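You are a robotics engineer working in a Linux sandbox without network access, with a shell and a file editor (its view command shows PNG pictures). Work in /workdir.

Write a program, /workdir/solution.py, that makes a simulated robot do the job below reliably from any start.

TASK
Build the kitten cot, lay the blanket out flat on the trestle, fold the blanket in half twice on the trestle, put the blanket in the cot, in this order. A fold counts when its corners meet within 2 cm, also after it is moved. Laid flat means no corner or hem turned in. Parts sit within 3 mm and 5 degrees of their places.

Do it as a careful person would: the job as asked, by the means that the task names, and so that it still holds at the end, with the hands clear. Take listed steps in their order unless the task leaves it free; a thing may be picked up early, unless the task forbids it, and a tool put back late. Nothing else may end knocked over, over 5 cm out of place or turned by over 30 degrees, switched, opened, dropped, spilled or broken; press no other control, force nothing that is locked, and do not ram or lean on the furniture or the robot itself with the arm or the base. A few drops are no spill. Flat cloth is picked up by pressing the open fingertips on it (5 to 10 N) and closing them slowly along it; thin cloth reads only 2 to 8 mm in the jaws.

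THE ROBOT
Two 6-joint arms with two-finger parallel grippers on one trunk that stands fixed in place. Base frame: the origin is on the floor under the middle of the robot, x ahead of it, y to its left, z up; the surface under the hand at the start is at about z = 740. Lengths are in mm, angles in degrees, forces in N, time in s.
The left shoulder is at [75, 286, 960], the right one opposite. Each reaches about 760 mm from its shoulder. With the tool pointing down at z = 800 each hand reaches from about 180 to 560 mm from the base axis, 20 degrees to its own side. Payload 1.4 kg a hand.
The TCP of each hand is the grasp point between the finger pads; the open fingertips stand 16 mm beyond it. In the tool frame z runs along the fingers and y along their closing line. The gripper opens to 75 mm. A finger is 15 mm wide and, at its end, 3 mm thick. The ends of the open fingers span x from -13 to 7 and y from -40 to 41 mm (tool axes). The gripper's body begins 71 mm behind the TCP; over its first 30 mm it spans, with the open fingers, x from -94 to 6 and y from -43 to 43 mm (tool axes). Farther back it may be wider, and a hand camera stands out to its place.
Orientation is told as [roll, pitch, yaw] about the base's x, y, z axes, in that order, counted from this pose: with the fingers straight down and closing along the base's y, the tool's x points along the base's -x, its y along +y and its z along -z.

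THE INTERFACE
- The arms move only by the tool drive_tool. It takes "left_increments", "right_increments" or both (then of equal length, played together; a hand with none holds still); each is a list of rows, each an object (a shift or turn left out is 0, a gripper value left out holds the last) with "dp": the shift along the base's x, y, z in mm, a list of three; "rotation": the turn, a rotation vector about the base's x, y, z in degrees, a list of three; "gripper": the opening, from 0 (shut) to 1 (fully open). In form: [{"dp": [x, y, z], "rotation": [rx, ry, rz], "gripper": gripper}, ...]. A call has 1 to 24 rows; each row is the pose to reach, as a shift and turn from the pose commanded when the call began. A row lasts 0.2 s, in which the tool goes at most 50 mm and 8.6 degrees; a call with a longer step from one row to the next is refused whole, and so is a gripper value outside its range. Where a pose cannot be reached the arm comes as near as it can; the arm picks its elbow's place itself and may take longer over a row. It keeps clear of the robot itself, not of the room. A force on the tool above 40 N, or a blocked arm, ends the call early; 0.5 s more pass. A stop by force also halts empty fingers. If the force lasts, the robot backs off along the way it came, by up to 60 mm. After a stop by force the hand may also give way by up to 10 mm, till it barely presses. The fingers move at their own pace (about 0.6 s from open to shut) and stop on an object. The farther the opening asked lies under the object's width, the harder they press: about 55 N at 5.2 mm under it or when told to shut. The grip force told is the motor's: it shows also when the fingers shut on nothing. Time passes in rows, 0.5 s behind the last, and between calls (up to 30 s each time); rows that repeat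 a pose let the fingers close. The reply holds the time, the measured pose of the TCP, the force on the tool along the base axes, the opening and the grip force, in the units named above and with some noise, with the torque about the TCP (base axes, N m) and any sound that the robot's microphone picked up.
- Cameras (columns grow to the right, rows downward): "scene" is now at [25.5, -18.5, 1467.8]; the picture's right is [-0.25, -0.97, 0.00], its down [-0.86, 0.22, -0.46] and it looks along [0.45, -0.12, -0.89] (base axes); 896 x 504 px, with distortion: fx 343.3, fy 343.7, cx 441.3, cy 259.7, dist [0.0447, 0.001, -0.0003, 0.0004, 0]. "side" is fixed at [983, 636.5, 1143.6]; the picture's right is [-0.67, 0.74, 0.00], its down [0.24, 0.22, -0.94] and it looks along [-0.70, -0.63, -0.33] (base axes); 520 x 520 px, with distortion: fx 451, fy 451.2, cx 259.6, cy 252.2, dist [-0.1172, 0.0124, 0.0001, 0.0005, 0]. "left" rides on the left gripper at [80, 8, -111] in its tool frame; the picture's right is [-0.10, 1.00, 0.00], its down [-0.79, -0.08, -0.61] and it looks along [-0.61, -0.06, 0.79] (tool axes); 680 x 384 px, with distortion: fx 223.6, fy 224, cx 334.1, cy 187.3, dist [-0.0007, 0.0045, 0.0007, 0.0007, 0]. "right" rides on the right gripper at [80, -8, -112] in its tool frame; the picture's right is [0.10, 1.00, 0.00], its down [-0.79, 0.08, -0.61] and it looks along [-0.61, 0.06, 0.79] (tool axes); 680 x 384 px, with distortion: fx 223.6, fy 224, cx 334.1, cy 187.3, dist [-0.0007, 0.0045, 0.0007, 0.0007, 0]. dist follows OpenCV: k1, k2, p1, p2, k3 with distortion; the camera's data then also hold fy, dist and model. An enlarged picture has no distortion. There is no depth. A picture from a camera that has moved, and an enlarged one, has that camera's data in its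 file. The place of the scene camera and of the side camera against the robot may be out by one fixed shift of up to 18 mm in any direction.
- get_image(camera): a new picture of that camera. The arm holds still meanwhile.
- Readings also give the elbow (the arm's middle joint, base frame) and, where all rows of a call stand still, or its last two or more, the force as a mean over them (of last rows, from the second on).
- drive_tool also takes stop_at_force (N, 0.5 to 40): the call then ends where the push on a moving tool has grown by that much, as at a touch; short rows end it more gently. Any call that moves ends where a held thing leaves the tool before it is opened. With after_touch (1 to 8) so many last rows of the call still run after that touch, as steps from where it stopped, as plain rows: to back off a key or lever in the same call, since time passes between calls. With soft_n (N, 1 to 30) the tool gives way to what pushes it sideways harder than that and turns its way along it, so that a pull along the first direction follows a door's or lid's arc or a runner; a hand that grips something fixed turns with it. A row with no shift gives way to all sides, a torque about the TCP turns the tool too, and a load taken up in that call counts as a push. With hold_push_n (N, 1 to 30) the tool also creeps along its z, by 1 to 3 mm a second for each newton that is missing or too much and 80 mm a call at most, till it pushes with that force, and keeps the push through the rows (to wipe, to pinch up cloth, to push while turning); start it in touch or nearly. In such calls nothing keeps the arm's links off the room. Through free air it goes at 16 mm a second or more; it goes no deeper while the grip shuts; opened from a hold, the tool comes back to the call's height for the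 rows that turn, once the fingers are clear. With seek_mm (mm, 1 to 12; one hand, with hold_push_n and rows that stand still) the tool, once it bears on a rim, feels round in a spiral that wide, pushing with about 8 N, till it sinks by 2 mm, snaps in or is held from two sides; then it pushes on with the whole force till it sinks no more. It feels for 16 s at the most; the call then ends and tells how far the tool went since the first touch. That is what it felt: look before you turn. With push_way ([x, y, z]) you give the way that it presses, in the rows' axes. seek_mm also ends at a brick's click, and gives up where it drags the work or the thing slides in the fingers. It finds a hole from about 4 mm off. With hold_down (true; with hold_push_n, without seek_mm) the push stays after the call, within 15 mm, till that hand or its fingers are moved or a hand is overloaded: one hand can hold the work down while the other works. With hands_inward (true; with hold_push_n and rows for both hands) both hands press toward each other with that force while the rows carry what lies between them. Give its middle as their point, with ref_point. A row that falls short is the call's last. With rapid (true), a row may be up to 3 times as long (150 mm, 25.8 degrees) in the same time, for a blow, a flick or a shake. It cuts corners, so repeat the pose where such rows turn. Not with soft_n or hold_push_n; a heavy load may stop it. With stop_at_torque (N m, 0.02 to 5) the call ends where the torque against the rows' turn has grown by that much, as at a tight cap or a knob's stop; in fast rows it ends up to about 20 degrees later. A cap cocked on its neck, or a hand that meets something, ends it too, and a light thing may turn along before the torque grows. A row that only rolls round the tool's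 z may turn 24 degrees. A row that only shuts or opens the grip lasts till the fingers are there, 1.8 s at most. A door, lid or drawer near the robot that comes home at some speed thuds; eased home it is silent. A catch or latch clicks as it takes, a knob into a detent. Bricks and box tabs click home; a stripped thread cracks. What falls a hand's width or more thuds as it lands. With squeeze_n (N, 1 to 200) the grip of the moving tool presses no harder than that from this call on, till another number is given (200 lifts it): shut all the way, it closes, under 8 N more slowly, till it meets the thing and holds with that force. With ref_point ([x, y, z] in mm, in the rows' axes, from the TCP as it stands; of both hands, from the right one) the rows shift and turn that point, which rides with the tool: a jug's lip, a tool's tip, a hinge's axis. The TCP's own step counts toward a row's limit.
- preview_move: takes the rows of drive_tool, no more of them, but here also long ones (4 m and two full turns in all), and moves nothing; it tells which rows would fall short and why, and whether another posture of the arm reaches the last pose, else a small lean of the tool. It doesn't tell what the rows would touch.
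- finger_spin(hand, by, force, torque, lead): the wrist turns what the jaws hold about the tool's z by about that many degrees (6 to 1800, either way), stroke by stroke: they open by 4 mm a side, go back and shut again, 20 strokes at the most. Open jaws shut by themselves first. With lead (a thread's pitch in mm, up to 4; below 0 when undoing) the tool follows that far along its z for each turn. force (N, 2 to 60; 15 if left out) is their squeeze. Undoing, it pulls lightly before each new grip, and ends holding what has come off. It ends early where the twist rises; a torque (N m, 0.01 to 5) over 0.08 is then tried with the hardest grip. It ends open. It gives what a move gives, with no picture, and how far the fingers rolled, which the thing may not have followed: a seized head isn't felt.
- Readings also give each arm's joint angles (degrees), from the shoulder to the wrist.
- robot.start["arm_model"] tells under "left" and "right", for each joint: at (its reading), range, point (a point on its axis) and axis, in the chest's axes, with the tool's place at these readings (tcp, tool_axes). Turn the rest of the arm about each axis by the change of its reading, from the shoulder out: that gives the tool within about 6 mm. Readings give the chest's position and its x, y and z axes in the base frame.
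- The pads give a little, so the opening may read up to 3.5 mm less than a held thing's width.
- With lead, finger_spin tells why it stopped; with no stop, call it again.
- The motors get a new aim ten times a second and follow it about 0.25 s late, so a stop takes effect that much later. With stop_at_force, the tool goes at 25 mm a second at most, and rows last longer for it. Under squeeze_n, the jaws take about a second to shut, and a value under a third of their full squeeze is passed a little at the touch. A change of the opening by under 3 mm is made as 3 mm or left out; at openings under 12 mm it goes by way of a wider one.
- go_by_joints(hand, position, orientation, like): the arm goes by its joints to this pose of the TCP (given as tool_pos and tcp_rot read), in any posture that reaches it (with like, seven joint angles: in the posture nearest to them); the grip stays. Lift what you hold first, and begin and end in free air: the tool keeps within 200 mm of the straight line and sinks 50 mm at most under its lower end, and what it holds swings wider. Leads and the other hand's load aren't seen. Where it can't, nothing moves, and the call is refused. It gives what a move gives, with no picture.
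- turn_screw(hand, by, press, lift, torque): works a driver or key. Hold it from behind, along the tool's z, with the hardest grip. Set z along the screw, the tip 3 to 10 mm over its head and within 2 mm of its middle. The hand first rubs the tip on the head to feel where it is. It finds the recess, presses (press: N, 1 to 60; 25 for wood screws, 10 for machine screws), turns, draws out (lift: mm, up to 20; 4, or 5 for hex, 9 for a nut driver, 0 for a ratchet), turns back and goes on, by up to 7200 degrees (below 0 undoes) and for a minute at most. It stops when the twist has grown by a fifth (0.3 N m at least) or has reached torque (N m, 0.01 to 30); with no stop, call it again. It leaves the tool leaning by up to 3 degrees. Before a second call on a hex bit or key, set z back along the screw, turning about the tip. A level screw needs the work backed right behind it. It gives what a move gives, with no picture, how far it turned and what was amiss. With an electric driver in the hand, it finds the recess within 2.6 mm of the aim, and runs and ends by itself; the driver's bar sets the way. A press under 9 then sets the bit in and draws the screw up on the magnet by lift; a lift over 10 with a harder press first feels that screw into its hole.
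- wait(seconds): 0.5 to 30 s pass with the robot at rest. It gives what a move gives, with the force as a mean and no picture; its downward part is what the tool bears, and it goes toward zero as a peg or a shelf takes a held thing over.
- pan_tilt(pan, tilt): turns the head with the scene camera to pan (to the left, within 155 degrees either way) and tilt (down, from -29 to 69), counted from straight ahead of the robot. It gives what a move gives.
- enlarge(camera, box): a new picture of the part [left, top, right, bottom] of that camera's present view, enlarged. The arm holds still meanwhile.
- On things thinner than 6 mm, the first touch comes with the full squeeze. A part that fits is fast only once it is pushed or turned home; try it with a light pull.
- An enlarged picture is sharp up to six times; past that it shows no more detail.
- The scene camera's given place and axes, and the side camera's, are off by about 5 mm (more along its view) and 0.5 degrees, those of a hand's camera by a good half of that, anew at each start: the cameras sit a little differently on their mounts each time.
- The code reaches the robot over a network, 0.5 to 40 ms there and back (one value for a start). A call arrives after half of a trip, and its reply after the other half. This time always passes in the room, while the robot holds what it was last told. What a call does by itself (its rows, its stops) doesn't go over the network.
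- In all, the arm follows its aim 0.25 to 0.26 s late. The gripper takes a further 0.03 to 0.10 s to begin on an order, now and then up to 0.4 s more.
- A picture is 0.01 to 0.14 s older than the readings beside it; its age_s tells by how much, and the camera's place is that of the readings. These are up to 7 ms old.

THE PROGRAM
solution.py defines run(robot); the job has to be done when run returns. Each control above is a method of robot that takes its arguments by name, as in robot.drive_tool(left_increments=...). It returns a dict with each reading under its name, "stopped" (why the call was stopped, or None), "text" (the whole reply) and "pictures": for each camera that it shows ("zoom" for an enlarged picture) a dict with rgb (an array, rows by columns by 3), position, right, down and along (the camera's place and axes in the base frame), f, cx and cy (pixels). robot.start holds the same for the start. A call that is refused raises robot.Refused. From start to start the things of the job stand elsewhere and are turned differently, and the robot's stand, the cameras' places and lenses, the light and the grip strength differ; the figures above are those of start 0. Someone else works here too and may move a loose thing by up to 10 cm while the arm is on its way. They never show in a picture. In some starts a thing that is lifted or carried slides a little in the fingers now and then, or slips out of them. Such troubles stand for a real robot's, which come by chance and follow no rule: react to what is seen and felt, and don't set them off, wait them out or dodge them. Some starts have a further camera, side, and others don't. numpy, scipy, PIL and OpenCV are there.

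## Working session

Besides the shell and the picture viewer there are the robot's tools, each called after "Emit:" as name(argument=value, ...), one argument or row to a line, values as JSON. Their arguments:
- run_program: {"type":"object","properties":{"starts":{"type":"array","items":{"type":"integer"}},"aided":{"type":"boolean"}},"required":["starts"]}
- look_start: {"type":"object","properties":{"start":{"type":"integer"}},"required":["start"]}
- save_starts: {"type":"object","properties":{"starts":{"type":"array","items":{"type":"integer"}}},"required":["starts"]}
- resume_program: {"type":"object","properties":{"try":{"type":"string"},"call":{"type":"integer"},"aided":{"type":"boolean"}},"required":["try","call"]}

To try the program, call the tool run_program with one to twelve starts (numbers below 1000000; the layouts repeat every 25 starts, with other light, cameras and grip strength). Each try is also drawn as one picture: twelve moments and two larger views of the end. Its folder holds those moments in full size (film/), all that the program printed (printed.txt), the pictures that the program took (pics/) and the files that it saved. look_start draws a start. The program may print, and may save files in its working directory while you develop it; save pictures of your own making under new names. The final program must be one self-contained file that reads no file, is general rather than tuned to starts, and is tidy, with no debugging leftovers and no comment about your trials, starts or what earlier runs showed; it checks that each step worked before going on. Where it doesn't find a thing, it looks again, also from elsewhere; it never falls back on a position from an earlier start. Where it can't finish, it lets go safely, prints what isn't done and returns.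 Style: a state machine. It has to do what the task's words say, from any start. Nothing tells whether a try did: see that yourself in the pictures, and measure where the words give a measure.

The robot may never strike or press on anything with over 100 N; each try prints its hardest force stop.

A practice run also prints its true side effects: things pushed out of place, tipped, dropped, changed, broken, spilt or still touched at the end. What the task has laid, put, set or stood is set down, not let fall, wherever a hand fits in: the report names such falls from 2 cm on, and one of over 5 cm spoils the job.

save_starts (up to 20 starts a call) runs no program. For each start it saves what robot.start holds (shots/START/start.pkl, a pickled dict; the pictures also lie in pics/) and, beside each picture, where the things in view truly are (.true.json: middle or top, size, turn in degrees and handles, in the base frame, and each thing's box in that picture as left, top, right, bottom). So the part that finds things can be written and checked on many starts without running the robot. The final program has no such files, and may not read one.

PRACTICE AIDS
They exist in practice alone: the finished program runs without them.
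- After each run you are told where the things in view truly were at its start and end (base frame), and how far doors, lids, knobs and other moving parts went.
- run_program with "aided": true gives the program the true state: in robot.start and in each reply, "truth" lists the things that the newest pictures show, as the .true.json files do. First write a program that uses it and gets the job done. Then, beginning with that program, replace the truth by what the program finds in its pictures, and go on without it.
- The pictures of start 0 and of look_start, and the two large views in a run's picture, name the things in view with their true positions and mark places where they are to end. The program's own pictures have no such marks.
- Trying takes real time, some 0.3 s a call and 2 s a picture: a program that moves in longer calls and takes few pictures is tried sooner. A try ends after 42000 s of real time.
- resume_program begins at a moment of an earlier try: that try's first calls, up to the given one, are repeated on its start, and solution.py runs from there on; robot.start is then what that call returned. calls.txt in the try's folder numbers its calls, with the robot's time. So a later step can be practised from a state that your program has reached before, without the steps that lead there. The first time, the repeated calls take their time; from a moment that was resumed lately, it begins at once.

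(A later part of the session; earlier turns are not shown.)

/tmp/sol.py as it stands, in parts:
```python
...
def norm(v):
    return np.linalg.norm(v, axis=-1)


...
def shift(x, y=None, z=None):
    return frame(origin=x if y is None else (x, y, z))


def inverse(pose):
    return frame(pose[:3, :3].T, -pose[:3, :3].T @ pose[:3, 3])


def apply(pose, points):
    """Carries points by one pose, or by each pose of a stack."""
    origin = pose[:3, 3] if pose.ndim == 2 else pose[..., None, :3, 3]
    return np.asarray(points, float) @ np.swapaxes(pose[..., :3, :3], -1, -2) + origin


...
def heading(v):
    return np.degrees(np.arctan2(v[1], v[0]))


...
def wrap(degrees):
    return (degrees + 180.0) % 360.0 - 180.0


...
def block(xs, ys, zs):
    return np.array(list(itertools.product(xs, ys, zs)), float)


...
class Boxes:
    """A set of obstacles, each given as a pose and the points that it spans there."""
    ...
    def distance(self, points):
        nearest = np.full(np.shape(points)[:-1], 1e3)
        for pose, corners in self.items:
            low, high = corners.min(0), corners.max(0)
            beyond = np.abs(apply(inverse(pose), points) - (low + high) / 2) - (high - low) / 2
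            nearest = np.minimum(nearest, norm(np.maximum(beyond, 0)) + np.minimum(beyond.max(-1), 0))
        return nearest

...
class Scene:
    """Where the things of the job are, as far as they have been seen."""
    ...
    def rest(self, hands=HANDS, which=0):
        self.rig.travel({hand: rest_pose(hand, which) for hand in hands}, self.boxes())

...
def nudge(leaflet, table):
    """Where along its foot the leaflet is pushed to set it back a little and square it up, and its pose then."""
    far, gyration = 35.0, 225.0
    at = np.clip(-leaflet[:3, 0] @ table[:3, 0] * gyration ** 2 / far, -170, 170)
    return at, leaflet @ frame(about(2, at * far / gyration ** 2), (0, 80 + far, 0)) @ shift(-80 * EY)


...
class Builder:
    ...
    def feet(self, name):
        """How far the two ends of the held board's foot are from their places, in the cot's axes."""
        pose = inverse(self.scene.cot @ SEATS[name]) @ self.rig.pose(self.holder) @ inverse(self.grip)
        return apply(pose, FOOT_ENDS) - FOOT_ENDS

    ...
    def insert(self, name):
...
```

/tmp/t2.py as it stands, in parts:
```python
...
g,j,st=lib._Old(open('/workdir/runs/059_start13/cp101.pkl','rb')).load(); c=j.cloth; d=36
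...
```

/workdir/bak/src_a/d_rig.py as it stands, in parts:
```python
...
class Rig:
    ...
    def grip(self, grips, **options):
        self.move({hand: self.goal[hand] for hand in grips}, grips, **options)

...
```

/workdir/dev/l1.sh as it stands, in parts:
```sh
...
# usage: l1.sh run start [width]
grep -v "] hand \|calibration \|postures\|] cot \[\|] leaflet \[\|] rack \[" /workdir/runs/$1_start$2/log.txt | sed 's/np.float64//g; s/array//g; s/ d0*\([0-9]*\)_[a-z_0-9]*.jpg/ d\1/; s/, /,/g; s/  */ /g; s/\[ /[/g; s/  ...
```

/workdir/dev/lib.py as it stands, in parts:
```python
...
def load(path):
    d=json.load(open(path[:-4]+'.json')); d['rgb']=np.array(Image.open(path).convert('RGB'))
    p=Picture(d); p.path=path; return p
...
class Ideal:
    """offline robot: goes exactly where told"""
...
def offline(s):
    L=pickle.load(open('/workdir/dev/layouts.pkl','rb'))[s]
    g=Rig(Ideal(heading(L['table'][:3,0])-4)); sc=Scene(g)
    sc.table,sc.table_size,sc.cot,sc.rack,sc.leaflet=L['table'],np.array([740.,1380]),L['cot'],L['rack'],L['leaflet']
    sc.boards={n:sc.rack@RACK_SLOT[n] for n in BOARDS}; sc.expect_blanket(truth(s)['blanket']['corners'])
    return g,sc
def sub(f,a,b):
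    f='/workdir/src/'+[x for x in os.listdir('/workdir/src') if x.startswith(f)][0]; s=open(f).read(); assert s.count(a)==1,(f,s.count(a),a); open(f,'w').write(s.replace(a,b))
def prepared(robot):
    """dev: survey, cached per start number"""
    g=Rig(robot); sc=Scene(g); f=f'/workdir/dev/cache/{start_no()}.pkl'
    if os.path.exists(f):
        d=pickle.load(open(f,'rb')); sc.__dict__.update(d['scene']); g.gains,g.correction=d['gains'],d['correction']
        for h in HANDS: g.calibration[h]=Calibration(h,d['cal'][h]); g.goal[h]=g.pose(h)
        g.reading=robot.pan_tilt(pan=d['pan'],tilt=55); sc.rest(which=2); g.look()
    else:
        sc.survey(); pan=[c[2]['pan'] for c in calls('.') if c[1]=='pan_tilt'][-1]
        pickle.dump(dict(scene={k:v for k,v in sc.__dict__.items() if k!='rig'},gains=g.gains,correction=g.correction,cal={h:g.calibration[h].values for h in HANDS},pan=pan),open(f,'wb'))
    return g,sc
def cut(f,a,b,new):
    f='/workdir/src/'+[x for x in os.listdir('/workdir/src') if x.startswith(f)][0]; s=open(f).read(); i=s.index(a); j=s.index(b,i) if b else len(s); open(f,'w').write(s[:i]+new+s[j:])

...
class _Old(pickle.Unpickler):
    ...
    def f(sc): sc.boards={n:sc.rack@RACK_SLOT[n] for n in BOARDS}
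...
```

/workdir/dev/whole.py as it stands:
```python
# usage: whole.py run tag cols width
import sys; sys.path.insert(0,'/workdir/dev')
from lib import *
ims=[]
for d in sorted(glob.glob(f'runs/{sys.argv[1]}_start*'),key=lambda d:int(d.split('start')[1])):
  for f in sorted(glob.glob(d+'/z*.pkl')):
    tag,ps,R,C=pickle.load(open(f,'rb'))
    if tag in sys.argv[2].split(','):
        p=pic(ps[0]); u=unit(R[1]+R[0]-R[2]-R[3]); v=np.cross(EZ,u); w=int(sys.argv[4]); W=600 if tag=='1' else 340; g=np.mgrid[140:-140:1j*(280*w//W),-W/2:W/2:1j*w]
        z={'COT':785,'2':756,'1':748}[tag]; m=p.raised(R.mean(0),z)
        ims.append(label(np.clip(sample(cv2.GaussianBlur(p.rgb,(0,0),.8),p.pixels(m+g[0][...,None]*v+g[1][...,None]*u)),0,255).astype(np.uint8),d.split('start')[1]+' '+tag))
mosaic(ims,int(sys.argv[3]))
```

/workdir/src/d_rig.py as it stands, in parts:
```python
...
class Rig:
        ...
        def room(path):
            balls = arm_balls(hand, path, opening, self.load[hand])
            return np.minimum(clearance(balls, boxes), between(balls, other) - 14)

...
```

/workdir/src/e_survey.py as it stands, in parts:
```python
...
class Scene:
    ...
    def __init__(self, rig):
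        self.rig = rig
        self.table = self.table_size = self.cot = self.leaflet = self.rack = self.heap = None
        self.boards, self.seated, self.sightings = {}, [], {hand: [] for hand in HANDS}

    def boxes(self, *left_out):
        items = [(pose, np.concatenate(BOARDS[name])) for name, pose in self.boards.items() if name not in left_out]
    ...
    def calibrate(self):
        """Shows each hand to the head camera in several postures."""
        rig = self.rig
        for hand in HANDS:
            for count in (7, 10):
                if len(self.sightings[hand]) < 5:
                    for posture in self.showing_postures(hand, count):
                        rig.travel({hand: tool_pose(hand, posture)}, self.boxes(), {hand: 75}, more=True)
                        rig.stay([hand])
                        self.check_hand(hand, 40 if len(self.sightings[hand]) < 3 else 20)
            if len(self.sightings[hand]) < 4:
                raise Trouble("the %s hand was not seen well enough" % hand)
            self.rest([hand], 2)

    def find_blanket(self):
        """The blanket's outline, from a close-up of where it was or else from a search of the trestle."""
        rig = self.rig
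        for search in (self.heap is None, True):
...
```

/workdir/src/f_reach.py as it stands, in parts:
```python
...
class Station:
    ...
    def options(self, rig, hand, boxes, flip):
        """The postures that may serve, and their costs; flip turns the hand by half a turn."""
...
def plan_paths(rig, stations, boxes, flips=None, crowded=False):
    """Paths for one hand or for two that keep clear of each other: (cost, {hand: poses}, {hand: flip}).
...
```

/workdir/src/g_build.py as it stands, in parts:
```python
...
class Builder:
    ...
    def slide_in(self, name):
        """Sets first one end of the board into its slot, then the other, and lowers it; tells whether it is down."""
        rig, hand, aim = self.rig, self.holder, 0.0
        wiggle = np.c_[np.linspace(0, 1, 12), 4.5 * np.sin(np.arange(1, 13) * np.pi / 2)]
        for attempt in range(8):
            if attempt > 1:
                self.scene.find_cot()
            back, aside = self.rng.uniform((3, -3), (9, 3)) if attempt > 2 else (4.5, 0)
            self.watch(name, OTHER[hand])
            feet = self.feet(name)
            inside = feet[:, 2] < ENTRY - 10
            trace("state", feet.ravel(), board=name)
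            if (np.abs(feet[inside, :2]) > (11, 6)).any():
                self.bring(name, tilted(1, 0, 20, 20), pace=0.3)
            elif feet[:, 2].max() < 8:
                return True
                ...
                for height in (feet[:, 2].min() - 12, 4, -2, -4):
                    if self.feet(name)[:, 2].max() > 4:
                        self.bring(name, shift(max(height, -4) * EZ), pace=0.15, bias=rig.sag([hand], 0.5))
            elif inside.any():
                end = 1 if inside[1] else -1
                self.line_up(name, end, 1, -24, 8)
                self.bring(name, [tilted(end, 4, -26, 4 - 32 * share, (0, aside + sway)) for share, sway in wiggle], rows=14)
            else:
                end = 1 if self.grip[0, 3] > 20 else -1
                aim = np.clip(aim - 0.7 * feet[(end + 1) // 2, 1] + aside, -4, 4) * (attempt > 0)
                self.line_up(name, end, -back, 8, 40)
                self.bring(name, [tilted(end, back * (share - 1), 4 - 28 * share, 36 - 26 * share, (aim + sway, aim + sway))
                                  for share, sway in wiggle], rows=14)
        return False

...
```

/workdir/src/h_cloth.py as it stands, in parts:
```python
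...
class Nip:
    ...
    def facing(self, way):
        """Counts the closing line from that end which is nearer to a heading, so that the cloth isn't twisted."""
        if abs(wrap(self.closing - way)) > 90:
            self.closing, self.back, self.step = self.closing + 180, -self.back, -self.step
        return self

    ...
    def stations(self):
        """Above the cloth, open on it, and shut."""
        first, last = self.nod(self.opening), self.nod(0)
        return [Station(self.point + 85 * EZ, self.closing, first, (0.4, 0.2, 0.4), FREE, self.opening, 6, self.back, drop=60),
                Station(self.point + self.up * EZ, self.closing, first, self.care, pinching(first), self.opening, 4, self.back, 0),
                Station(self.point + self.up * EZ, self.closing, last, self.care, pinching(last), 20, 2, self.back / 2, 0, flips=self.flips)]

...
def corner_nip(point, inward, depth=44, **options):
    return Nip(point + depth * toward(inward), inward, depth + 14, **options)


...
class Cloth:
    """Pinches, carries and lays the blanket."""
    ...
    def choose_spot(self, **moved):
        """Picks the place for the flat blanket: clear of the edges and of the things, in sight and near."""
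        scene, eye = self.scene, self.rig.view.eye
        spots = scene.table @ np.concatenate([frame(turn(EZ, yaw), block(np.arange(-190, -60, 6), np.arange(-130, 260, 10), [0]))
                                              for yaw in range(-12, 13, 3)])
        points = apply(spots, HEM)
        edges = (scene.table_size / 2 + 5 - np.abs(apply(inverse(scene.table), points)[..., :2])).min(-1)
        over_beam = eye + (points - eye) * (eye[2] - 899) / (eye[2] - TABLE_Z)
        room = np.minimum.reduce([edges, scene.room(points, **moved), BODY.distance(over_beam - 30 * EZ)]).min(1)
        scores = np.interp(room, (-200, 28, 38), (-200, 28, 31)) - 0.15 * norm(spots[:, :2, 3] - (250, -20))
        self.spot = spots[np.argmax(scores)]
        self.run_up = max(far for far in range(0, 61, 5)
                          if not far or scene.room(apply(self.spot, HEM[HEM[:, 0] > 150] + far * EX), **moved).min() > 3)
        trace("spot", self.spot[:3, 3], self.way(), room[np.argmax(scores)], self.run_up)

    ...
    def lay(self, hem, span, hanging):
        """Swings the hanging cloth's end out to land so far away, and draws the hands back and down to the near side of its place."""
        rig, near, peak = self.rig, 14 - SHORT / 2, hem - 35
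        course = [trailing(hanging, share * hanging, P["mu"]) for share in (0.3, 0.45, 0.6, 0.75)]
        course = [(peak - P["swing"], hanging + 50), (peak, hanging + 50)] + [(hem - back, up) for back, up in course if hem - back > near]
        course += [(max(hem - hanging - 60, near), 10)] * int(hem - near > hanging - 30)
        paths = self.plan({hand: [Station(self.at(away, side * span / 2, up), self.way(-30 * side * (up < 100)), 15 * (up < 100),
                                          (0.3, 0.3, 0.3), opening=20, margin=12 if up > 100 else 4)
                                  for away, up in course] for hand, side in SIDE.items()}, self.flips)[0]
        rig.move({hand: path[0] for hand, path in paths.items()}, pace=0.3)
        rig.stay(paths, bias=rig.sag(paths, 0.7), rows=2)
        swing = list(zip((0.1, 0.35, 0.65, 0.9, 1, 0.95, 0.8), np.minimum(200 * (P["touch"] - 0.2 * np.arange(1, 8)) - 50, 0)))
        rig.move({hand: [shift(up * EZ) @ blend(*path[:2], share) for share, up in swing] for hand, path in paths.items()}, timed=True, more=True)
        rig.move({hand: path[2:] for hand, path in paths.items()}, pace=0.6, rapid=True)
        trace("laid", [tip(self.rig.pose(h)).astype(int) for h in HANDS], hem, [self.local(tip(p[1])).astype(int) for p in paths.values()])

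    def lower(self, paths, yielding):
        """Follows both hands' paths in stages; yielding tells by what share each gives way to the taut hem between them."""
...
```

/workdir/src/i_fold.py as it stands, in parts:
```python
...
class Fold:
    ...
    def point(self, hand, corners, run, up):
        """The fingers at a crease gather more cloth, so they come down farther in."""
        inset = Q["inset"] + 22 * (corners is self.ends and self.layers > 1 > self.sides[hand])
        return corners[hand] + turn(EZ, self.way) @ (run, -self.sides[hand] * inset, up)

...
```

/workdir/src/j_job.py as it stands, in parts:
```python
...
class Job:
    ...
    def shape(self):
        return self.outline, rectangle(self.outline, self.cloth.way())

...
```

```bash
cd /workdir && grep -v "^checkpoint\| view \|   #\| feet " runs/121_start122/log.txt | cut -c1-200 | sed 's/ r=[0-9]*//; s/  */ /g' | sed -n 80,150p; grep -c . runs/121_start122/log.txt; grep "STATE\|TROUBLE" runs/121_start122/log.txt | cut -c1-90 | sed 's/ r=[0-9]*//' | tail -22
```

```text
[135 t=197.2] reach 0.02 
[135 t=197.2] fetch footboard left 7.77 [-105. -0. 31.] [ 0.4 0. -0.9] 
[137 t=202.8] board footboard 0.99 [-0.6 -0.2 -0. ] [0. 0. 0.1] ERR [4.7 5.3 1.7] -0.17 d014_board.jpg
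[140 t=206.8] took left 8.30 [-0.3 -0.2 0.1] 
[142 t=208.7] board footboard 1.00 [ 0.5 0.4 -2.6] [ 0.1 -0.2 0.3] ERR [4.5 7. 0. ] -0.23 d015_board.jpg
[142 t=208.7] STATE PASS_BOARD 
[142 t=208.7] meeting 5.75 [ 336.8 -219. 983.7] [ 0.3 -0.9 0.2] [-0.8 -0.2 0.6] [75. 0. 40.] [ 0. 0. -1.] 
[144 t=214.6] board footboard 0.97 [ 0.2 -1. -0.9] [-0.1 0.7 -0.3] ERR [1.3 2.6 0.9] -0.58 d016_board.jpg
[147 t=218.7] board footboard 0.97 [ 0.3 -0.6 -1. ] [-0. -0. -0.] ERR [1.6 3.7 0.4] -0.52 d017_board.jpg
[149 t=221.9] took right 8.30 [-0.3 -1.7 -0.3] 
[152 t=232.2] STATE PASS_BOARD 
[152 t=232.2] STATE INSERT_BOARD 
[154 t=234.8] cot [ 506.4 -393.9 740. ] -57.83 0.96 
[154 t=234.8] lookout 4.19 [-254.3 347.2 204.8] 49.36 -13.66 
[158 t=243.2] board footboard 0.94 [-5.5 -1.6 -2.1] [ 0.4 0.3 -0.1] ERR [-3.5 0.4 -0.7] -0.23 d018_board.jpg
[159 t=243.2] state [-4.7 -2. 95.3 -4.7 -3.1 93.3] TRUE [-0.9 -3.1 95. ] 0.00 1 
[162 t=245.4] board footboard 0.97 [-1.1 0.2 -0.9] [-0.2 0.3 0.1] ERR [-3. -0. -0.6] -0.92 d019_board.jpg
[169 t=252.4] board footboard 0.96 [1.6 0.7 0.7] [ 0.3 -0.5 0.1] ERR [-2.9 0.9 0.1] -0.34 d020_board.jpg
[170 t=252.4] state [10.3 2.4 73.9 9.7 5.4 56.4] TRUE [15.3 2.1 65. ] 1.00 4 
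[173 t=254.7] board footboard 0.97 [-1.6 -0.9 -0.9] [-0.2 0.6 -0.2] ERR [-3.3 0.6 -1.1] -0.82 d021_board.jpg
[179 t=261.5] cot [ 506.3 -394. 740. ] -57.86 0.96 
[181 t=261.5] board footboard 0.96 [1.4 1. 0.6] [ 0.2 -0.8 0.2] ERR [-3.8 0.5 -0.7] -0.58 d022_board.jpg
[182 t=261.5] state [ 5.4 -0.2 76.5 4.6 1.7 56.3] TRUE [11.5 -0.2 67. ] 1.00 4 
[185 t=263.6] board footboard 0.96 [ 0.3 -1.9 -0. ] [-0.1 0. -0.4] ERR [-2.9 0.3 -0.3] -0.16 d023_board.jpg
[191 t=270.4] cot [ 506.3 -394. 740. ] -57.86 0.97 
[193 t=270.4] board footboard 0.96 [-0.4 1.7 -0.6] [ 0.1 -0.2 0.4] ERR [-3.4 0.5 0.1] -0.97 d024_board.jpg
[194 t=270.4] state [10.9 0.6 72. 10.4 5.4 56.4] TRUE [16.1 1.6 64. ] 2.00 4 
[197 t=272.5] board footboard 0.94 [ 0.2 -1.5 0.2] [-0.1 -0. -0.4] ERR [-3.1 0.2 -0.9] -0.89 d025_board.jpg
[203 t=279.3] cot [ 506.3 -394. 740. ] -57.84 0.96 
[205 t=279.3] board footboard 0.91 [0.6 1.5 0.3] [ 0.1 -0.5 0.4] ERR [-2.8 0.7 -0.9] -0.55 d026_board.jpg
[206 t=279.3] state [17.5 4.9 65.2 17.3 7. 57.1] TRUE [21.3 4.2 62. ] 1.00 3 
[209 t=281.4] board footboard 0.94 [-0.4 -1.3 -0.3] [-0.1 0.3 -0.3] ERR [-3.6 0. -0.2] -0.96 d027_board.jpg
[215 t=288.1] cot [ 506.3 -394. 740. ] -57.84 0.95 
[217 t=288.1] board footboard 0.93 [ 0.8 1.1 -0.2] [ 0.1 -0.3 0.1] ERR [-3. 0.3 -0.5] -0.71 d028_board.jpg
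[218 t=288.1] state [20.5 4.4 64.4 20.3 5.8 56.8] TRUE [24.4 3.5 61. ] 1.00 3 
[221 t=290.2] board footboard 0.96 [-0.3 -1.7 0.3] [-0.2 0.5 -0.2] ERR [-3.7 0.2 -0.9] -0.10 d029_board.jpg
[227 t=297.0] cot [ 506.3 -394. 740. ] -57.85 0.96 
[229 t=297.0] board footboard 0.95 [-0.8 1.5 0. ] [ 0.1 -0.2 0.2] ERR [-4. 0.4 -0.3] -0.23 d030_board.jpg
[230 t=297.0] state [ 7.8 1.1 75.1 7.1 4.7 56.5] TRUE [13.9 1.8 66. ] 1.00 4 
[233 t=299.1] board footboard 0.95 [-0.4 -1.7 -0.5] [-0.2 0.1 -0.3] ERR [-3. 0.4 -1. ] -0.92 d031_board.jpg
[239 t=306.3] cot [ 506.3 -394. 740. ] -57.84 0.95 
[241 t=306.3] board footboard 0.92 [1. 2.2 0.2] [ 0.3 -0.7 0.5] ERR [-2.8 0.2 -0.3] -0.08 d032_board.jpg
[242 t=306.3] state [19.5 4.9 64.3 19.4 9.2 57.1] TRUE [23.2 5.4 61. ] 1.00 3 
[245 t=308.5] board footboard 0.95 [-0.2 -2. -0.8] [-0.3 0.3 -0.3] ERR [-3.2 0.1 -0.5] -0.91 d033_board.jpg
Could not slide the boards into the cot's posts: the footboard does not go into the posts.
TROUBLE the footboard does not go into the posts [('insert_board', 109), ('insert', 444)]
[251 t=317.2] STATE PASS_BOARD 
[251 t=317.2] STATE INSERT_BOARD 
[253 t=318.6] cot [ 506.3 -393.9 740. ] -57.82 0.96 
[253 t=318.6] lookout 4.71 [-245. 215.4 171.3] 44.53 -13.62 
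[256 t=321.0] board footboard 0.91 [ 0. 0. -0.5] [-0.1 -0.1 0. ] ERR [-3.6 0.4 -1.4] -0.88 d034_board.jpg
[257 t=321.0] state [ -4.4 -2.3 102.4 -4.4 -1.7 98.8] TRUE [ -0.4 -2.3 102. ] 1.00 1 
[260 t=323.5] board footboard 0.90 [-2.1 1.8 1.1] [0. 0. 0.2] ERR [-4.7 0.3 -1.2] -0.96 d035_board.jpg
[267 t=330.7] board footboard 0.93 [ 1.1 -0.3 -0.8] [ 0.3 -0.3 -0. ] ERR [-4.4 -0.1 -0.6] -0.48 d036_board.jpg
[268 t=330.7] state [31.5 8.6 54.3 31.5 11.1 56.6] TRUE [35.6 8.2 56. ] 1.00 3 
[271 t=332.7] board footboard 0.89 [ 1.2 -1.9 1.4] [-0.1 0.1 -0.2] ERR [-3.6 -0. -1.1] -0.88 d037_board.jpg
[277 t=339.7] cot [ 506.3 -394. 740. ] -57.83 0.93 
[279 t=339.7] board footboard 0.87 [-5.2 3.1 -1.7] [ 0.2 -0.5 0.4] ERR [-9. 0.2 -1.2] -0.72 d038_board.jpg
[280 t=339.7] state [19.3 9. 57.2 19.3 10.3 56.4] TRUE [28.4 8. 58. ] 1.00 2 
[283 t=342.2] board footboard 0.90 [ 3.3 -0.8 1.9] [-0.3 0.6 -0.1] ERR [-4.4 0.7 0. ] -0.15 d039_board.jpg
[289 t=349.4] cot [ 506.3 -394. 740. ] -57.83 0.94 
[291 t=349.4] board footboard 0.86 [-3.9 -0.1 -2.1] [ 0.2 -0.6 -0.1] ERR [-8.6 0.4 -1.3] -0.87 d040_board.jpg
[292 t=349.4] state [22.3 4.6 57.4 22.3 5.2 56.1] TRUE [31.1 2.8 58. ] 1.00 3 
[295 t=352.1] board footboard 0.91 [ 5.2 -1.1 1.6] [-0.1 0.5 -0.3] ERR [-4.5 -0.2 -0.6] -0.13 d041_board.jpg
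[301 t=359.5] cot [ 506.3 -393.9 740. ] -57.84 0.94 
[303 t=359.5] board footboard 0.92 [-1.1 1.8 -1.1] [ 0.1 -0.4 0.4] ERR [-4. 0.8 -0.7] -0.17 d042_board.jpg
[304 t=359.5] state [17.1 3.6 64.6 17. 7.5 56. ] TRUE [22.2 3.7 61. ] 1.00 3 
[307 t=361.6] board footboard 0.92 [ 0.5 -1.8 -0.7] [-0. -0. -0.2] ERR [-4.4 0.8 -1. ] 0.04 d043_board.jpg
[313 t=368.4] cot [ 506.3 -393.9 740. ] -57.83 0.93 
[315 t=368.4] board footboard 0.86 [-5.1 0.8 0.6] [-0. -0.1 0.1] ERR [-8.7 0.1 -1.5] -0.48 d044_board.jpg
[316 t=368.4] state [19.7 7. 59. 19.6 9.4 56.1] TRUE [28.7 6.6 59. ] 1.00 3 
818
TROUBLE the footboard does not go into the posts [('insert_board', 109), ('insert', 444)]
[349 t=398.9] STATE PASS_BOARD 
[349 t=398.9] STATE INSERT_BOARD 
TROUBLE the footboard does not go into the posts [('insert_board', 109), ('insert', 444)]
[419 t=454.8] STATE PASS_BOARD 
[419 t=454.8] STATE INSERT_BOARD 
TROUBLE the footboard does not go into the posts [('insert_board', 109), ('insert', 444)]
[517 t=531.9] STATE PASS_BOARD 
[517 t=531.9] STATE INSERT_BOARD 
TROUBLE the footboard does not go into the posts [('insert_board', 109), ('insert', 444)]
[615 t=611.2] STATE PASS_BOARD 
[615 t=611.2] STATE INSERT_BOARD 
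TROUBLE the footboard does not go into the posts [('insert_board', 109), ('insert', 444)]
[699 t=680.1] STATE PASS_BOARD 
[699 t=680.1] STATE INSERT_BOARD 
TROUBLE the footboard does not go into the posts [('insert_board', 109), ('insert', 444)]
[790 t=753.1] STATE PASS_BOARD 
[790 t=753.1] STATE INSERT_BOARD 
TROUBLE the footboard does not go into the posts [('insert_board', 109), ('insert', 444)]
[867 t=814.6] STATE PASS_BOARD 
[867 t=814.6] STATE INSERT_BOARD 
TROUBLE the footboard does not go into the posts [('insert_board', 109), ('insert', 444)]
```

```bash
cd /workdir && python3 - <<'E'
import sys; sys.path.insert(0,'dev')
from lib import *
sub('g','back, aside = self.rng.uniform((3, -3), (9, 3)) if attempt > 2 else (4.5, 0)','back, aside = self.rng.uniform((4, -3), (11, 3)) if attempt > 2 else (6, 0)')
sub('g','''                end = 1 if self.grip[0, 3] > 20 else -1
''','''                end = 1 if (self.grip[0, 3] > 20) == (attempt < 4) else -1
                back += 5 * (attempt > 0 and end * feet[0, 0] > 3)
''')
E
cat dev/off_job.py; grep -n "FOLD0\|TROUBLE\|STATE FOLD\| spot \|^FOLD" runs/121_start124/log.txt runs/098_start14/log.txt | cut -c1-220; cat src/c_room.py | head -60
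```

```text
import sys; sys.path.insert(0,'/workdir/dev')
from lib import *
import lib
from lib import _Old
Outline.follow=lambda s,o,p,g:g
lib.trace=lambda *a,**k:None; _s=lib.sample; lib.sample=lambda i,p:_s(i,p)*(sys._getframe(1).f_code.co_name!="tuck_in")
_pp=lib.plan_paths
def pp(rig,st,*a):
    r=_pp(rig,st,*a); print('  plan',len(min(st.values(),key=len)),round(r[0],1),*[(h[0],r[2][h],tip(p[-1]).astype(int).tolist(),p[-1][:3,2].round(1).tolist(),[int(wrap(heading(q[:3,1])+180*r[2][h]-x.closing)) for q,x in zip(p,st[h])],solve_arm(h,p)[0][:,5].astype(int).tolist()) for h,p in r[1].items()]); return r
lib.plan_paths=pp
for s in sys.argv[3:]:
  d=f'runs/{sys.argv[1]}_start{s}'; T=open(d+'/log.txt').read()
  for name in sys.argv[2].split(','):
    call=re.search(r'STATE '+name+r'.*',T); call=re.findall(r'checkpoint (\d+)',T[:call.start()])[-1]
    g,j,st=_Old(open(f'{d}/cp{call}.pkl','rb')).load(); print(s,st.name,call)
    r=Ideal(); r.P=dict(g.sent); g.robot=r; c=j.cloth; c.pinning=False; o=j.outline=Outline(j.outline.picture,j.scene.on_table); c.look=lambda *a:o; g.close_up=lambda *a:o.picture; t=time.time()
    try:
        if name=='DRAW_COT_NEAR':
            if os.environ.get('B'): j.scene.seated=list(BOARDS)
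            tr=Transfer(*j.shape()); e,a=tr.overreach(); print('  over',e); j.folder.draw_near(tr); o.points=o.points-max(e,0)*a; j.scene.expect_blanket(o.points); j.scene.find_cot=lambda:0; j.builder.steer_cot=lambda goal,t:j.scene.expect_cot(goal); j.draw_cot_near(); tr=Transfer(*j.shape())
            print('  cot',j.scene.cot[:2,3],heading(j.scene.cot[:3,1]),tr.strain(j.scene.cot),tr.length,tr.holds,[norm(n.slide) for n in tr.nips.values()]); j.tuck_in()
        else: getattr(j,name.lower())()
    except Trouble as e: print(e,[(t.name,t.lineno) for t in traceback.extract_tb(e.__traceback__)[1:]])
runs/121_start124/log.txt:167:TROUBLE the footboard does not go into the posts [('insert_board', 109), ('insert', 444)]
runs/121_start124/log.txt:203:[258 t=320.9 r=487] spot [402.7 -21.  740. ] -0.20 -6.47 0 
runs/121_start124/log.txt:210:[273 t=352.8 r=516] spot [402.7 -21.  740. ] -0.20 -6.47 0 
runs/121_start124/log.txt:215:FOLDV {'slant': 30}
runs/121_start124/log.txt:235:FOLDV {'slant': 30}
runs/121_start124/log.txt:246:FOLD0 [396 515 390 512] [4 1 2 6] [ 3  3  6 11] 0.99
runs/121_start124/log.txt:248:[337 t=487.3 r=1158] STATE FOLD_ONCE 
runs/121_start124/log.txt:251:TROUBLE the blanket is out of reach [('fold_once', 164), ('fold_once', 222), ('fold', 204), ('take', 155), ('pinch', 161), ('plan', 127)]
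runs/121_start124/log.txt:257:[340 t=491.2 r=1163] STATE FOLD_ONCE 
runs/121_start124/log.txt:260:TROUBLE the blanket is out of reach [('fold_once', 164), ('fold_once', 222), ('fold', 204), ('take', 155), ('pinch', 161), ('plan', 127)]
runs/121_start124/log.txt:265:FOLDV {'slant': 30}
runs/121_start124/log.txt:277:FOLDV {'slant': 30}
runs/121_start124/log.txt:289:FOLDV {'slant': 10}
runs/121_start124/log.txt:301:FOLDV {'slant': 30}
runs/121_start124/log.txt:313:FOLDV {'slant': 10}
runs/121_start124/log.txt:325:FOLDV {'slant': 10}
runs/121_start124/log.txt:337:FOLDV {'slant': 30}
runs/121_start124/log.txt:348:FOLDV {'slant': 10}
runs/121_start124/log.txt:360:FOLDV {'slant': 10}
runs/121_start124/log.txt:372:FOLDV {'slant': 30}
runs/121_start124/log.txt:384:FOLDV {'slant': 30}
runs/121_start124/log.txt:396:FOLDV {'slant': 30}
runs/098_start14/log.txt:4:[4 t=4.9 r=7] spot [433.  -38.4 740. ] -0.35 17.07 10 
runs/098_start14/log.txt:11:[19 t=34.1 r=41] spot [432.9 -58.4 740. ] -0.35 16.98 10 
runs/098_start14/log.txt:157:FOLD0 [394 515 395 512] [7 0 1 3] [12  3  3  7] 0.99
runs/098_start14/log.txt:159:FOLDV {'s1l': (15, 80), 's1r': (15, 80), 's2r': (15, 45), 'wall': 122}
runs/098_start14/log.txt:160:[272 t=594.6 r=3596] STATE FOLD_ONCE 
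runs/098_start14/log.txt:163:TROUBLE the blanket is out of reach [('fold_once', 164), ('fold_once', 213), ('fold', 192), ('take', 132), ('pinch', 138), ('plan', 121)]
runs/098_start14/log.txt:169:FOLDV {'s1l': (15, 45), 's1r': (15, 45), 's2r': (15, 45), 'wall': 117}
runs/098_start14/log.txt:170:[275 t=598.5 r=3601] STATE FOLD_ONCE 
runs/098_start14/log.txt:173:TROUBLE the blanket is out of reach [('fold_once', 164), ('fold_once', 213), ('fold', 192), ('take', 132), ('pinch', 138), ('plan', 121)]
runs/098_start14/log.txt:188:FOLD0 [392 518 380 521] [ 6  4 28  4] [12  3  3  6] 1.0
runs/098_start14/log.txt:190:FOLDV {'s1l': (15, 80), 's1r': (15, 80), 's2r': (15, 45), 'wall': 117}
runs/098_start14/log.txt:191:[296 t=640.4 r=3787] STATE FOLD_ONCE 
runs/098_start14/log.txt:210:FOLD1 [196 536 196 520] A [26, -12, 9] B [12, -21, 11]
runs/098_start14/log.txt:213:[318 t=670.4 r=3952] STATE FOLD_TWICE 
runs/098_start14/log.txt:232:FOLD2 [196 262 226 258] [8, -21, 8] [5, -9, 26] [1, -21, 42] max 22
runs/098_start14/log.txt:255:FOLDA [-19, -12, 40] [-13, 1, 56] [-6, -9, 64] max 22
runs/098_start14/log.txt:260:FOLDCOT [210 263 215 262] [-14, -16, 37] [-14, 1, 41] [-7, -3, 53] max 20
runs/098_start14/log.txt:275:[386 t=785.7 r=4710] spot [433.  -38.4 740. ] -0.35 17.07 10 
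runs/098_start14/log.txt:284:[404 t=812.2 r=4851] spot [432.9 -58.4 740. ] -0.35 16.98 10 


# ---------------------------------------------------------------- clearances

class Boxes:
    """A set of obstacles, each given as a pose and the points that it spans there."""

    def __init__(self, items):
        self.items = list(items)

    def __add__(self, other):
        return Boxes(self.items + other.items)

    def distance(self, points):
        nearest = np.full(np.shape(points)[:-1], 1e3)
        for pose, corners in self.items:
            low, high = corners.min(0), corners.max(0)
            beyond = np.abs(apply(inverse(pose), points) - (low + high) / 2) - (high - low) / 2
            nearest = np.minimum(nearest, norm(np.maximum(beyond, 0)) + np.minimum(beyond.max(-1), 0))
        return nearest

    def solids(self):
        return [apply(pose, corners) for pose, corners in self.items]


BEAM = block((-100, 160), (-402, 402), (840, 900))
BODY = Boxes((np.eye(4), part) for part in (block((-100, 180), (-420, 420), (815, 915)),
                                            block((-90, 0), (-45, 45), (0, 1600)),
                                            block((-90, 80), (-80, 100), (1430, 1600))))
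TABLE_TOP = Boxes([(np.eye(4), block((-2000, 2000), (-2000, 2000), (0, TABLE_Z)))])
FINGER_BALLS = np.array([(0, 2, 11, 5), (-5, 3, -2, 8), (-5, 6, -24, 11), (-28, 5, -20, 9),
                         (-8, 11, -48, 14), (-45, 11, -46, 14), (-82, 11, -52, 14)], float)
HAND_BALLS = np.array([(-15, 25, -78, 22), (-15, -25, -78, 22), (-73, 25, -80, 25), (-73, -25, -80, 25),
                       (-44, 0, -115, 34), (-50, 0, -166, 44), (86, 0, -120, 22), (40, 0, -120, 12)], float)
LINK_BALLS = np.array([(0, 0.25, 0, 36), (0, 0.45, 0, 36), (0, 0.65, 0, 38), (0, 0.83, 0, 43), (1, 0, 0, 48),
                       (1, 0.14, 30, 48), (1, 0.28, 48, 52), (1, 0.47, 35, 40), (1, 0.65, 22, 33),
                       (1, 0.82, 11, 33), (2, 0, 0, 45), (2, 0.85, 45, 34)])


def hand_balls(gap):
    return np.concatenate([HAND_BALLS] + [(FINGER_BALLS + (0, gap / 2, 0, 0)) * (1, s, 1, 1) for s in (-1, 1)])


def arm_balls(hand, joints, gap=75.0, load=(), fingers=True):
    """Centres and radii of balls that cover the arm, its hand and a load (balls in the tool's frame)."""
    points, pose = arm_points(hand, joints)
    local = np.r_[hand_balls(gap) if fingers else HAND_BALLS, np.reshape(load, (-1, 4))]
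    link, share = LINK_BALLS[:, 0].astype(int), LINK_BALLS[:, 1:2]
    spans = np.diff(points, axis=-2)[..., link, :]
    crooks = np.cross(unit(spans), about(2, np.radians(joints[..., :1]))[..., 1])
    centres = points[..., link, :] + share * spans + LINK_BALLS[:, 2:3] * crooks
    return np.concatenate([centres, apply(pose, local[:, :3])], -2), np.r_[LINK_BALLS[:, 3], local[:, 3]]


def clearance(balls, boxes):
    return (boxes.distance(balls[0]) - balls[1]).min(-1)


def between(first, second):
    """The least distance between two sets of balls."""
```

```bash
cd /workdir && cat > dev/why_reach.py <<'E'
import sys; sys.path.insert(0,'/workdir/dev')
from lib import *
import lib
from lib import _Old
_pp=lib.plan_paths
def pp(rig,st,boxes,*a):
    r=_pp(rig,st,boxes,*a)
    if not np.isfinite(r[0]):
        for h,row in st.items(): print(h,[(s.point.astype(int).tolist(),[len(s.options(rig,h,boxes,f)[0]) for f in(0,1)]) for s in row])
    return r
lib.plan_paths=pp
d=f'runs/{sys.argv[1]}'; g,j,st=_Old(open(f'{d}/cp{sys.argv[2]}.pkl','rb')).load(); r=Ideal(); r.P=dict(g.sent); g.robot=r; j.cloth.pinning=False
sc=j.scene; print(st.name,'cot',sc.cot[:2,3],'rack',sc.rack[:2,3],'leaf',sc.leaflet[:2,3],heading(sc.leaflet[:3,0]),'table',sc.table[:2,3]); print(j.shape()[1])
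try: getattr(j,st.name.lower())()
except Exception as e: print(repr(e))
E
python3 dev/why_reach.py 121_start124 337; python3 dev/why_reach.py 098_start14 272; python3 - <<'E'
import sys; sys.path.insert(0,'/workdir/dev')
from lib import *
L=pickle.load(open('/workdir/dev/layouts.pkl','rb'))
for s in range(25):
    l=L[s]; T=inverse(l['table']); print(s,'table',l['table'][:2,3].astype(int),int(heading(l['table'][:3,0])),*[(k,(T@l[k])[:2,3].astype(int).tolist(),int(heading((T@l[k])[:3,0]))) for k in('cot','leaflet','rack')])
E
```

```text
FOLD_ONCE cot [ 396.7 -525.4] rack [358.  418.4] leaf [604.3 -14.4] -85.17898452955683 table [514.5 -91.4]
[[ 174.7 -266.   740. ]
 [ 571.2 -265.4  740. ]
 [ 563.3  250.1  740. ]
 [ 172.6  246.9  740. ]]
fold {'left': 1, 'right': -1} {'left': array([563.3, 250.1, 740. ]), 'right': array([ 571.2, -265.4,  740. ])}
left [([203, 215, 825], [13, 20]), ([203, 215, 742], [0, 0]), ([203, 215, 742], [0, 0]), ([242, 229, 950], [456, 349]), ([252, 229, 923], [356, 350]), ([419, 231, 834], [570, 453]), ([480, 231, 757], [451, 193])]
right [([205, -234, 825], [21, 11]), ([205, -234, 742], [0, 0]), ([205, -234, 742], [0, 0]), ([244, -247, 950], [323, 399]), ([254, -247, 923], [312, 351]), ([427, -248, 834], [396, 541]), ([488, -247, 757], [165, 377])]
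Trouble('the blanket is out of reach')
FOLD_ONCE cot [ 428.6 -492.3] rack [429.6 355.3] leaf [661.5  43.7] -82.93268796185302 table [569.  -49.3]
[[ 219.4 -331.6  740. ]
 [ 614.2 -331.9  740. ]
 [ 628.7  183.7  740. ]
 [ 232.8  181.   740. ]]
fold {'left': 1, 'right': -1} {'left': array([628.7, 183.7, 740. ]), 'right': array([ 614.2, -331.9,  740. ])}
left [([264, 149, 825], [106, 140]), ([264, 149, 742], [31, 110]), ([264, 149, 742], [146, 141]), ([253, 163, 951], [488, 340]), ([263, 163, 924], [401, 320]), ([434, 165, 834], [524, 327]), ([495, 165, 757], [396, 168])]
right [([250, -300, 825], [23, 58]), ([250, -300, 742], [0, 0]), ([250, -300, 742], [6, 37]), ([239, -313, 951], [382, 369]), ([249, -313, 924], [339, 352]), ([419, -314, 834], [489, 543]), ([481, -314, 757], [63, 238])]
Trouble('the blanket is out of reach')
0 table [530   0] 0 ('cot', [-145, -420], -89) ('leaflet', [132, 127], -98) ('rack', [-169, 267], 15)
1 table [580 -50] 0 ('cot', [-145, -420], -89) ('leaflet', [105, 45], -87) ('rack', [-99, 363], 25)
2 table [ 630 -100] 0 ('cot', [-145, -420], -89) ('leaflet', [141, 195], -78) ('rack', [-206, 356], 17)
3 table [481 410] 45 ('cot', [-144, -419], -90) ('leaflet', [92, 22], -97) ('rack', [-155, 418], 9)
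4 table [580 -50] 0 ('cot', [-145, -420], -89) ('leaflet', [129, 146], -100) ('rack', [-98, 274], -26)
5 table [580  50] 0 ('cot', [-145, -420], -89) ('leaflet', [135, 212], -99) ('rack', [-132, 260], 25)
6 table [516 375] 45 ('cot', [-144, -420], -90) ('leaflet', [119, -19], -76) ('rack', [-89, 358], 17)
7 table [ 580 -150] 0 ('cot', [-145, -420], -89) ('leaflet', [144, 118], -92) ('rack', [-189, 349], -13)
8 table [516 375] 45 ('cot', [-144, -420], -90) ('leaflet', [148, 217], -89) ('rack', [-42, 377], -29)
9 table [ 580 -150] 0 ('cot', [-145, -420], -89) ('leaflet', [92, 49], -73) ('rack', [-214, 371], 12)
10 table [530   0] 0 ('cot', [-145, -420], -89) ('leaflet', [110, 111], -76) ('rack', [-70, 438], -6)
11 table [ 630 -100] 0 ('cot', [-145, -420], -89) ('leaflet', [150, 21], -79) ('rack', [-92, 332], 7)
12 table [ 630 -100] 0 ('cot', [-145, -420], -89) ('leaflet', [87, 129], -83) ('rack', [-193, 307], 12)
13 table [580  50] 0 ('cot', [-145, -420], -89) ('leaflet', [111, -31], -79) ('rack', [-193, 361], 19)
14 table [580 -50] 0 ('cot', [-145, -420], -89) ('leaflet', [60, 94], -75) ('rack', [-145, 406], 6)
15 table [ 630 -100] 0 ('cot', [-145, -420], -89) ('leaflet', [86, 44], -81) ('rack', [-101, 390], -15)
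16 table [580  50] 0 ('cot', [-145, -420], -89) ('leaflet', [106, -23], -88) ('rack', [-166, 286], -15)
17 table [580  50] 0 ('cot', [-145, -420], -89) ('leaflet', [54, 197], -84) ('rack', [-137, 312], 29)
18 table [580 -50] 0 ('cot', [-145, -420], -89) ('leaflet', [75, -24], -82) ('rack', [-48, 435], -5)
19 table [ 580 -250] 0 ('cot', [-145, -420], -89) ('leaflet', [106, 91], -73) ('rack', [-188, 421], -29)
20 table [ 630 -100] 0 ('cot', [-145, -420], -89) ('leaflet', [101, 130], -95) ('rack', [-171, 315], -1)
21 table [ 580 -150] 0 ('cot', [-145, -420], -89) ('leaflet', [147, 146], -86) ('rack', [-120, 275], -9)
22 table [580  50] 0 ('cot', [-145, -420], -89) ('leaflet', [82, 0], -81) ('rack', [-102, 290], 3)
23 table [ 530 -150] 0 ('cot', [-145, -420], -89) ('leaflet', [42, 37], -97) ('rack', [-96, 406], 13)
24 table [ 530 -100] 0 ('cot', [-145, -420], -89) ('leaflet', [55, 70], -77) ('rack', [-162, 327], -10)
```

```bash
cd /workdir && grep -n "BODY" src/*.py | cut -c1-150; python3 - <<'E'
import sys; sys.path.insert(0,'/workdir/dev')
from lib import *
g,sc=offline(24)
for bx in (180,168):
  B=Boxes([(np.eye(4),block((-100,bx),(-420,420),(815+(180-bx),915)))])
  print('beam',bx)
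  for h,ys in (('left',(190,230,270)),('right',(-230,-270,-310))):
    for y in ys:
        row=[]
        for x in (160,170,180,190,200,210,220,240):
            n=corner_nip(np.array([x,y,740.]),-45*SIDE[h],44).facing(0); c,p,f=plan_paths(g,{h:n.stations()},B)
            row.append('  --  ' if not p else f'{c:.1f}/{int(wrap(heading(p[h][1][:3,1])+180*f[h]-n.closing))}')
        print(h,y,*row)
E
```

```text
src/c_room.py:27:BODY = Boxes((np.eye(4), part) for part in (block((-100, 180), (-420, 420), (815, 915)),
src/e_survey.py:135:        return BODY + Boxes(items + ([] if "table" in left_out else TABLE_TOP.items))
src/g_build.py:162:        fits = self.free_for_cot(scene.cot @ slides[:, 1:], 8).all(1) & (BODY.distance(apply(scene.cot, holds)) > 75)
src/g_build.py:239:            cramped = max(54 - BODY.distance(apply(cot @ SEATS[name], FOOT_MARKS + 90 * EZ)).min(), 0) / 8
src/h_cloth.py:107:        room = np.minimum.reduce([edges, scene.room(points, **moved), BODY.distance(over_beam - 30 * EZ)]).min(1)
beam 180
left 190   --     --     --     --   8.9/-30 4.2/0 2.7/0 1.4/0
left 230   --     --     --     --   8.8/-30 4.2/0 2.7/0 1.5/0
left 270   --     --     --     --   8.8/-30 4.2/0 2.7/0 1.5/0
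right -230   --     --     --     --   8.8/30 4.2/0 2.7/0 1.5/0
right -270   --     --     --     --   8.8/30 4.2/0 2.7/0 1.5/0
right -310   --     --     --     --   8.7/30 4.1/0 2.7/0 1.5/0
beam 168
left 190   --     --   15.5/-50 6.9/10 3.7/0 2.3/0 1.8/0 0.9/0
left 230   --     --   15.3/-50 6.7/10 3.7/0 2.4/0 1.9/0 0.9/0
left 270   --     --   15.3/-50 6.6/10 3.7/0 2.4/0 1.9/0 0.9/0
right -230   --     --   15.3/50 6.7/-10 3.7/0 2.4/0 1.9/0 0.9/0
right -270   --     --   15.3/50 6.6/-10 3.7/0 2.4/0 1.9/0 0.9/0
right -310   --     --   15.3/50 6.5/-10 3.7/0 2.4/0 1.9/0 0.9/0
```

```bash
cd /workdir && python3 - <<'E'
import sys; sys.path.insert(0,'dev')
from lib import *
cut('c','BODY = Boxes(','TABLE_TOP','''BODY = [block((-100, 168), (-412, 412), (826, 910)), block((-90, 0), (-45, 45), (0, 1600)), block((-90, 80), (-80, 100), (1430, 1600))]
''')
sub('e','return BODY + Boxes(','return self.body + Boxes(')
sub('e','''        self.boards, self.seated, self.sightings = {}, [], {hand: [] for hand in HANDS}
''','''        self.boards, self.seated, self.sightings = {}, [], {hand: [] for hand in HANDS}
        self.body = Boxes((shift(12 * EX), part) for part in BODY)
''')
sub('e','''            self.rest([hand], 2)

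    def find_blanket''','''            self.rest([hand], 2)
        offset = np.mean([rig.calibration[hand].values[:3] for hand in HANDS], 0)
        self.body = Boxes((shift(offset), part) for part in BODY)

    def find_blanket''')
sub('g','(BODY.distance(apply(scene.cot, holds)) > 75)','(scene.body.distance(apply(scene.cot, holds)) > 85)')
sub('g','max(54 - BODY.distance(','max(64 - scene.body.distance(')
cut('h','        room = np.minimum.reduce([edges','        self.spot = spots','''        rooms = np.min([edges, scene.body.distance(over_beam - 30 * EZ) - 12, scene.room(points, **dict(moved, cot=None, rack=None)),
                        scene.room(points, **dict(moved, leaflet=None)) - 12], -1)
        scores = -(np.maximum(32 - rooms, 0) ** 2).sum(0) / 20 - 0.15 * norm(spots[:, :2, 3] - (250, -20))
''')
sub('h','room[np.argmax(scores)]','rooms[:, np.argmax(scores)]')
sub('h','rig, near, peak = self.rig, 14 - SHORT / 2, hem - 35','''rig, peak = self.rig, hem - 35
        near = max(14 - SHORT / 2, 80 - self.scene.body.distance(self.at(0, 0, 120)))''')
s=open('dev/lib.py').read().replace("        g.reading=robot.pan_tilt(pan=d['pan']","        sc.body=Boxes((shift(np.mean(list(d['cal'].values()),0)[:3]),p) for p in BODY)\n        g.reading=robot.pan_tilt(pan=d['pan']"); open('dev/lib.py','w').write(s+"\nScene.body=Boxes((np.eye(4),p) for p in BODY)\n")
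E
python3 - <<'E'
import sys; sys.path.insert(0,'/workdir/dev')
from lib import *
for s in range(25):
    g,sc=offline(s); sc.body=Scene.body; print(s,end=' '); Cloth(g,sc).choose_spot(cot=shift(-100*sc.table[:3,1])@sc.cot,rack=None,leaflet=nudge(sc.leaflet,sc.table)[1])
E
rm -f /tmp/m.png; python3 dev/whole.py 121 2,COT 6 330; grep -h "^FOLD[2C]" runs/121_*/log.txt
```

```text
0 spot [454. -20. 740.] 0.00 [109.   32.2  45.2  79. ] 40
1 spot [450. -20. 740.] 0.00 [ 55.   29.1  80.9 129. ] 60
2 spot [476. -20. 740.] 0.00 [ 31.   49.4 126.4 179. ] 60
3 spot [506.5 294.  740. ] 45.00 [121.  -27.   -1.8  -1.7] 0
4 spot [450. -20. 740.] 0.00 [ 55.   29.1  88.2 129. ] 60
5 spot [450. -10. 740.] 0.00 [55.  29.1 97.7 39. ] 60
6 spot [530.1 261.9 740. ] 45.00 [115.   -8.4  10.9   9.7] 5
7 spot [450. -20. 740.] 0.00 [ 55.   29.1 119.1 229. ] 60
8 spot [534.4 266.1 740. ] 45.00 [121.   -5.1  57.4   9.7] 50
9 spot [450. -30. 740.] 0.00 [ 55.   29.1  28.1 219. ] 25
10 spot [448. -60. 740.] 0.00 [103.   27.5  25.3  39. ] 20
11 spot [476. -20. 740.] 0.00 [ 31.   49.4 133.3 179. ] 60
12 spot [476. -20. 740.] 0.00 [ 31.   49.4  86.  179. ] 60
13 spot [450. -10. 740.] 0.00 [55.  29.1 72.4 39. ] 60
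14 spot [ 444. -110.  740.] 0.00 [49.  24.4 26.  39. ] 20
15 spot [476. -20. 740.] 0.00 [ 31.   49.4  76.8 179. ] 60
16 spot [450. -10. 740.] 0.00 [55.  29.1 81.1 39. ] 60
17 spot [450. -10. 740.] 0.00 [55.  29.1 28.9 39. ] 25
18 spot [450. -20. 740.] 0.00 [ 55.   29.1  46.1 129. ] 40
19 spot [450. -20. 740.] 0.00 [ 55.   29.1  41.1 329. ] 35
20 spot [476. -20. 740.] 0.00 [ 31.   49.4 100.  179. ] 60
21 spot [450. -20. 740.] 0.00 [ 55.   29.1 122.3 229. ] 60
22 spot [450. -10. 740.] 0.00 [55.  29.1 50.9 39. ] 45
23 spot [412. -10. 740.] 0.00 [ 67.   -0.6   4.1 239. ] 0
24 spot [ 412. -170.  740.] 0.00 [67.  -0.6  5.6 29. ] 0
FOLD2 [214 293 214 257] [5, 5, 8] [36, 14, 3] [8, 17, 19] max 39
FOLD2 [214 288 213 257] [4, 5, 8] [35, 16, 5] [6, 17, 19] max 38
FOLDCOT [228 271 206 274] [0, 7, 36] [32, 12, 31] [-4, 25, 49] max 37
FOLD2 [210 284 212 234] [5, 1, 9] [30, -4, 5] [12, -6, 23] max 30
FOLD2 [208 283 211 237] [5, 1, 9] [30, -2, 6] [10, -5, 23] max 30
FOLDCOT [194 232 233 271] [107, 40, 31] [136, 35, 31] [96, 42, 43] max 140
FOLD2 [214 281 215 253] [1, 1, 9] [24, -2, 3] [7, 4, 22] max 24
FOLD2 [212 273 213 256] [1, 1, 9] [23, 1, 3] [7, 4, 22] max 23
FOLDCOT [222 267 203 284] [2, 1, 36] [20, -3, 37] [-7, 12, 50] max 30
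FOLD2 [212 264 214 258] [4, -9, 9] [5, -1, 15] [2, 0, 27] max 9
FOLD2 [208 262 215 258] [6, -8, 9] [7, -4, 15] [4, -3, 28] max 9
FOLDCOT [222 250 204 269] [14, -26, 31] [18, -17, 40] [-5, 1, 51] max 32
FOLD2 [214 282 218 258] [2, 6, 8] [22, 6, 8] [2, 16, 20] max 23
FOLD2 [213 275 216 260] [2, 6, 8] [21, 7, 8] [0, 15, 21] max 23
FOLDCOT [196 264 214 276] [234, 140, 31] [259, 138, 35] [218, 162, 43] max 293
FOLD2 [208 278 218 248] [3, 2, 9] [14, 4, 30] [-6, -1, 31] max 20
FOLD2 [201 274 215 252] [3, 2, 9] [13, 3, 31] [-6, -3, 31] max 20
FOLDCOT [220 273 201 257] [5, 4, 36] [20, 4, 45] [-21, 10, 56] max 42
FOLD2 [211 277 218 254] [1, 4, 9] [19, 12, 18] [-1, 14, 21] max 21
FOLD2 [210 270 215 257] [1, 3, 10] [17, 12, 19] [-2, 11, 22] max 21
FOLDCOT [225 264 208 276] [0, 8, 38] [14, 13, 48] [-14, 26, 49] max 30
FOLD2 [214 281 218 256] [0, 19, 3] [27, 17, 8] [5, 20, 24] max 31
FOLD2 [209 277 216 255] [0, 18, 3] [27, 15, 9] [2, 17, 24] max 30
FOLD2 [202 260 213 252] [-4, 0, 18] [0, -16, 16] [-8, -3, 23] max 16
FOLD2 [191 257 209 255] [-2, -1, 18] [2, -16, 16] [-10, -6, 23] max 16
FOLDCOT [217 252 206 269] [-5, 4, 43] [3, -23, 46] [-17, -4, 51] max 27
FOLD2 [206 283 215 258] [-2, 11, 9] [27, 0, 3] [5, 2, 26] max 30
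FOLD2 [202 279 213 259] [-3, 10, 9] [26, 0, 3] [3, 2, 28] max 30
FOLDCOT [208 251 239 265] [205, 135, 31] [237, 123, 31] [201, 131, 50] max 266
FOLD2 [215 296 211 230] [-1, 5, 9] [34, 3, 4] [6, 10, 24] max 34
FOLD2 [223 297 211 233] [0, 5, 9] [36, 2, 4] [6, 12, 26] max 35
FOLDCOT [201 260 204 259] [222, 101, 33] [251, 92, 34] [214, 113, 50] max 267
```

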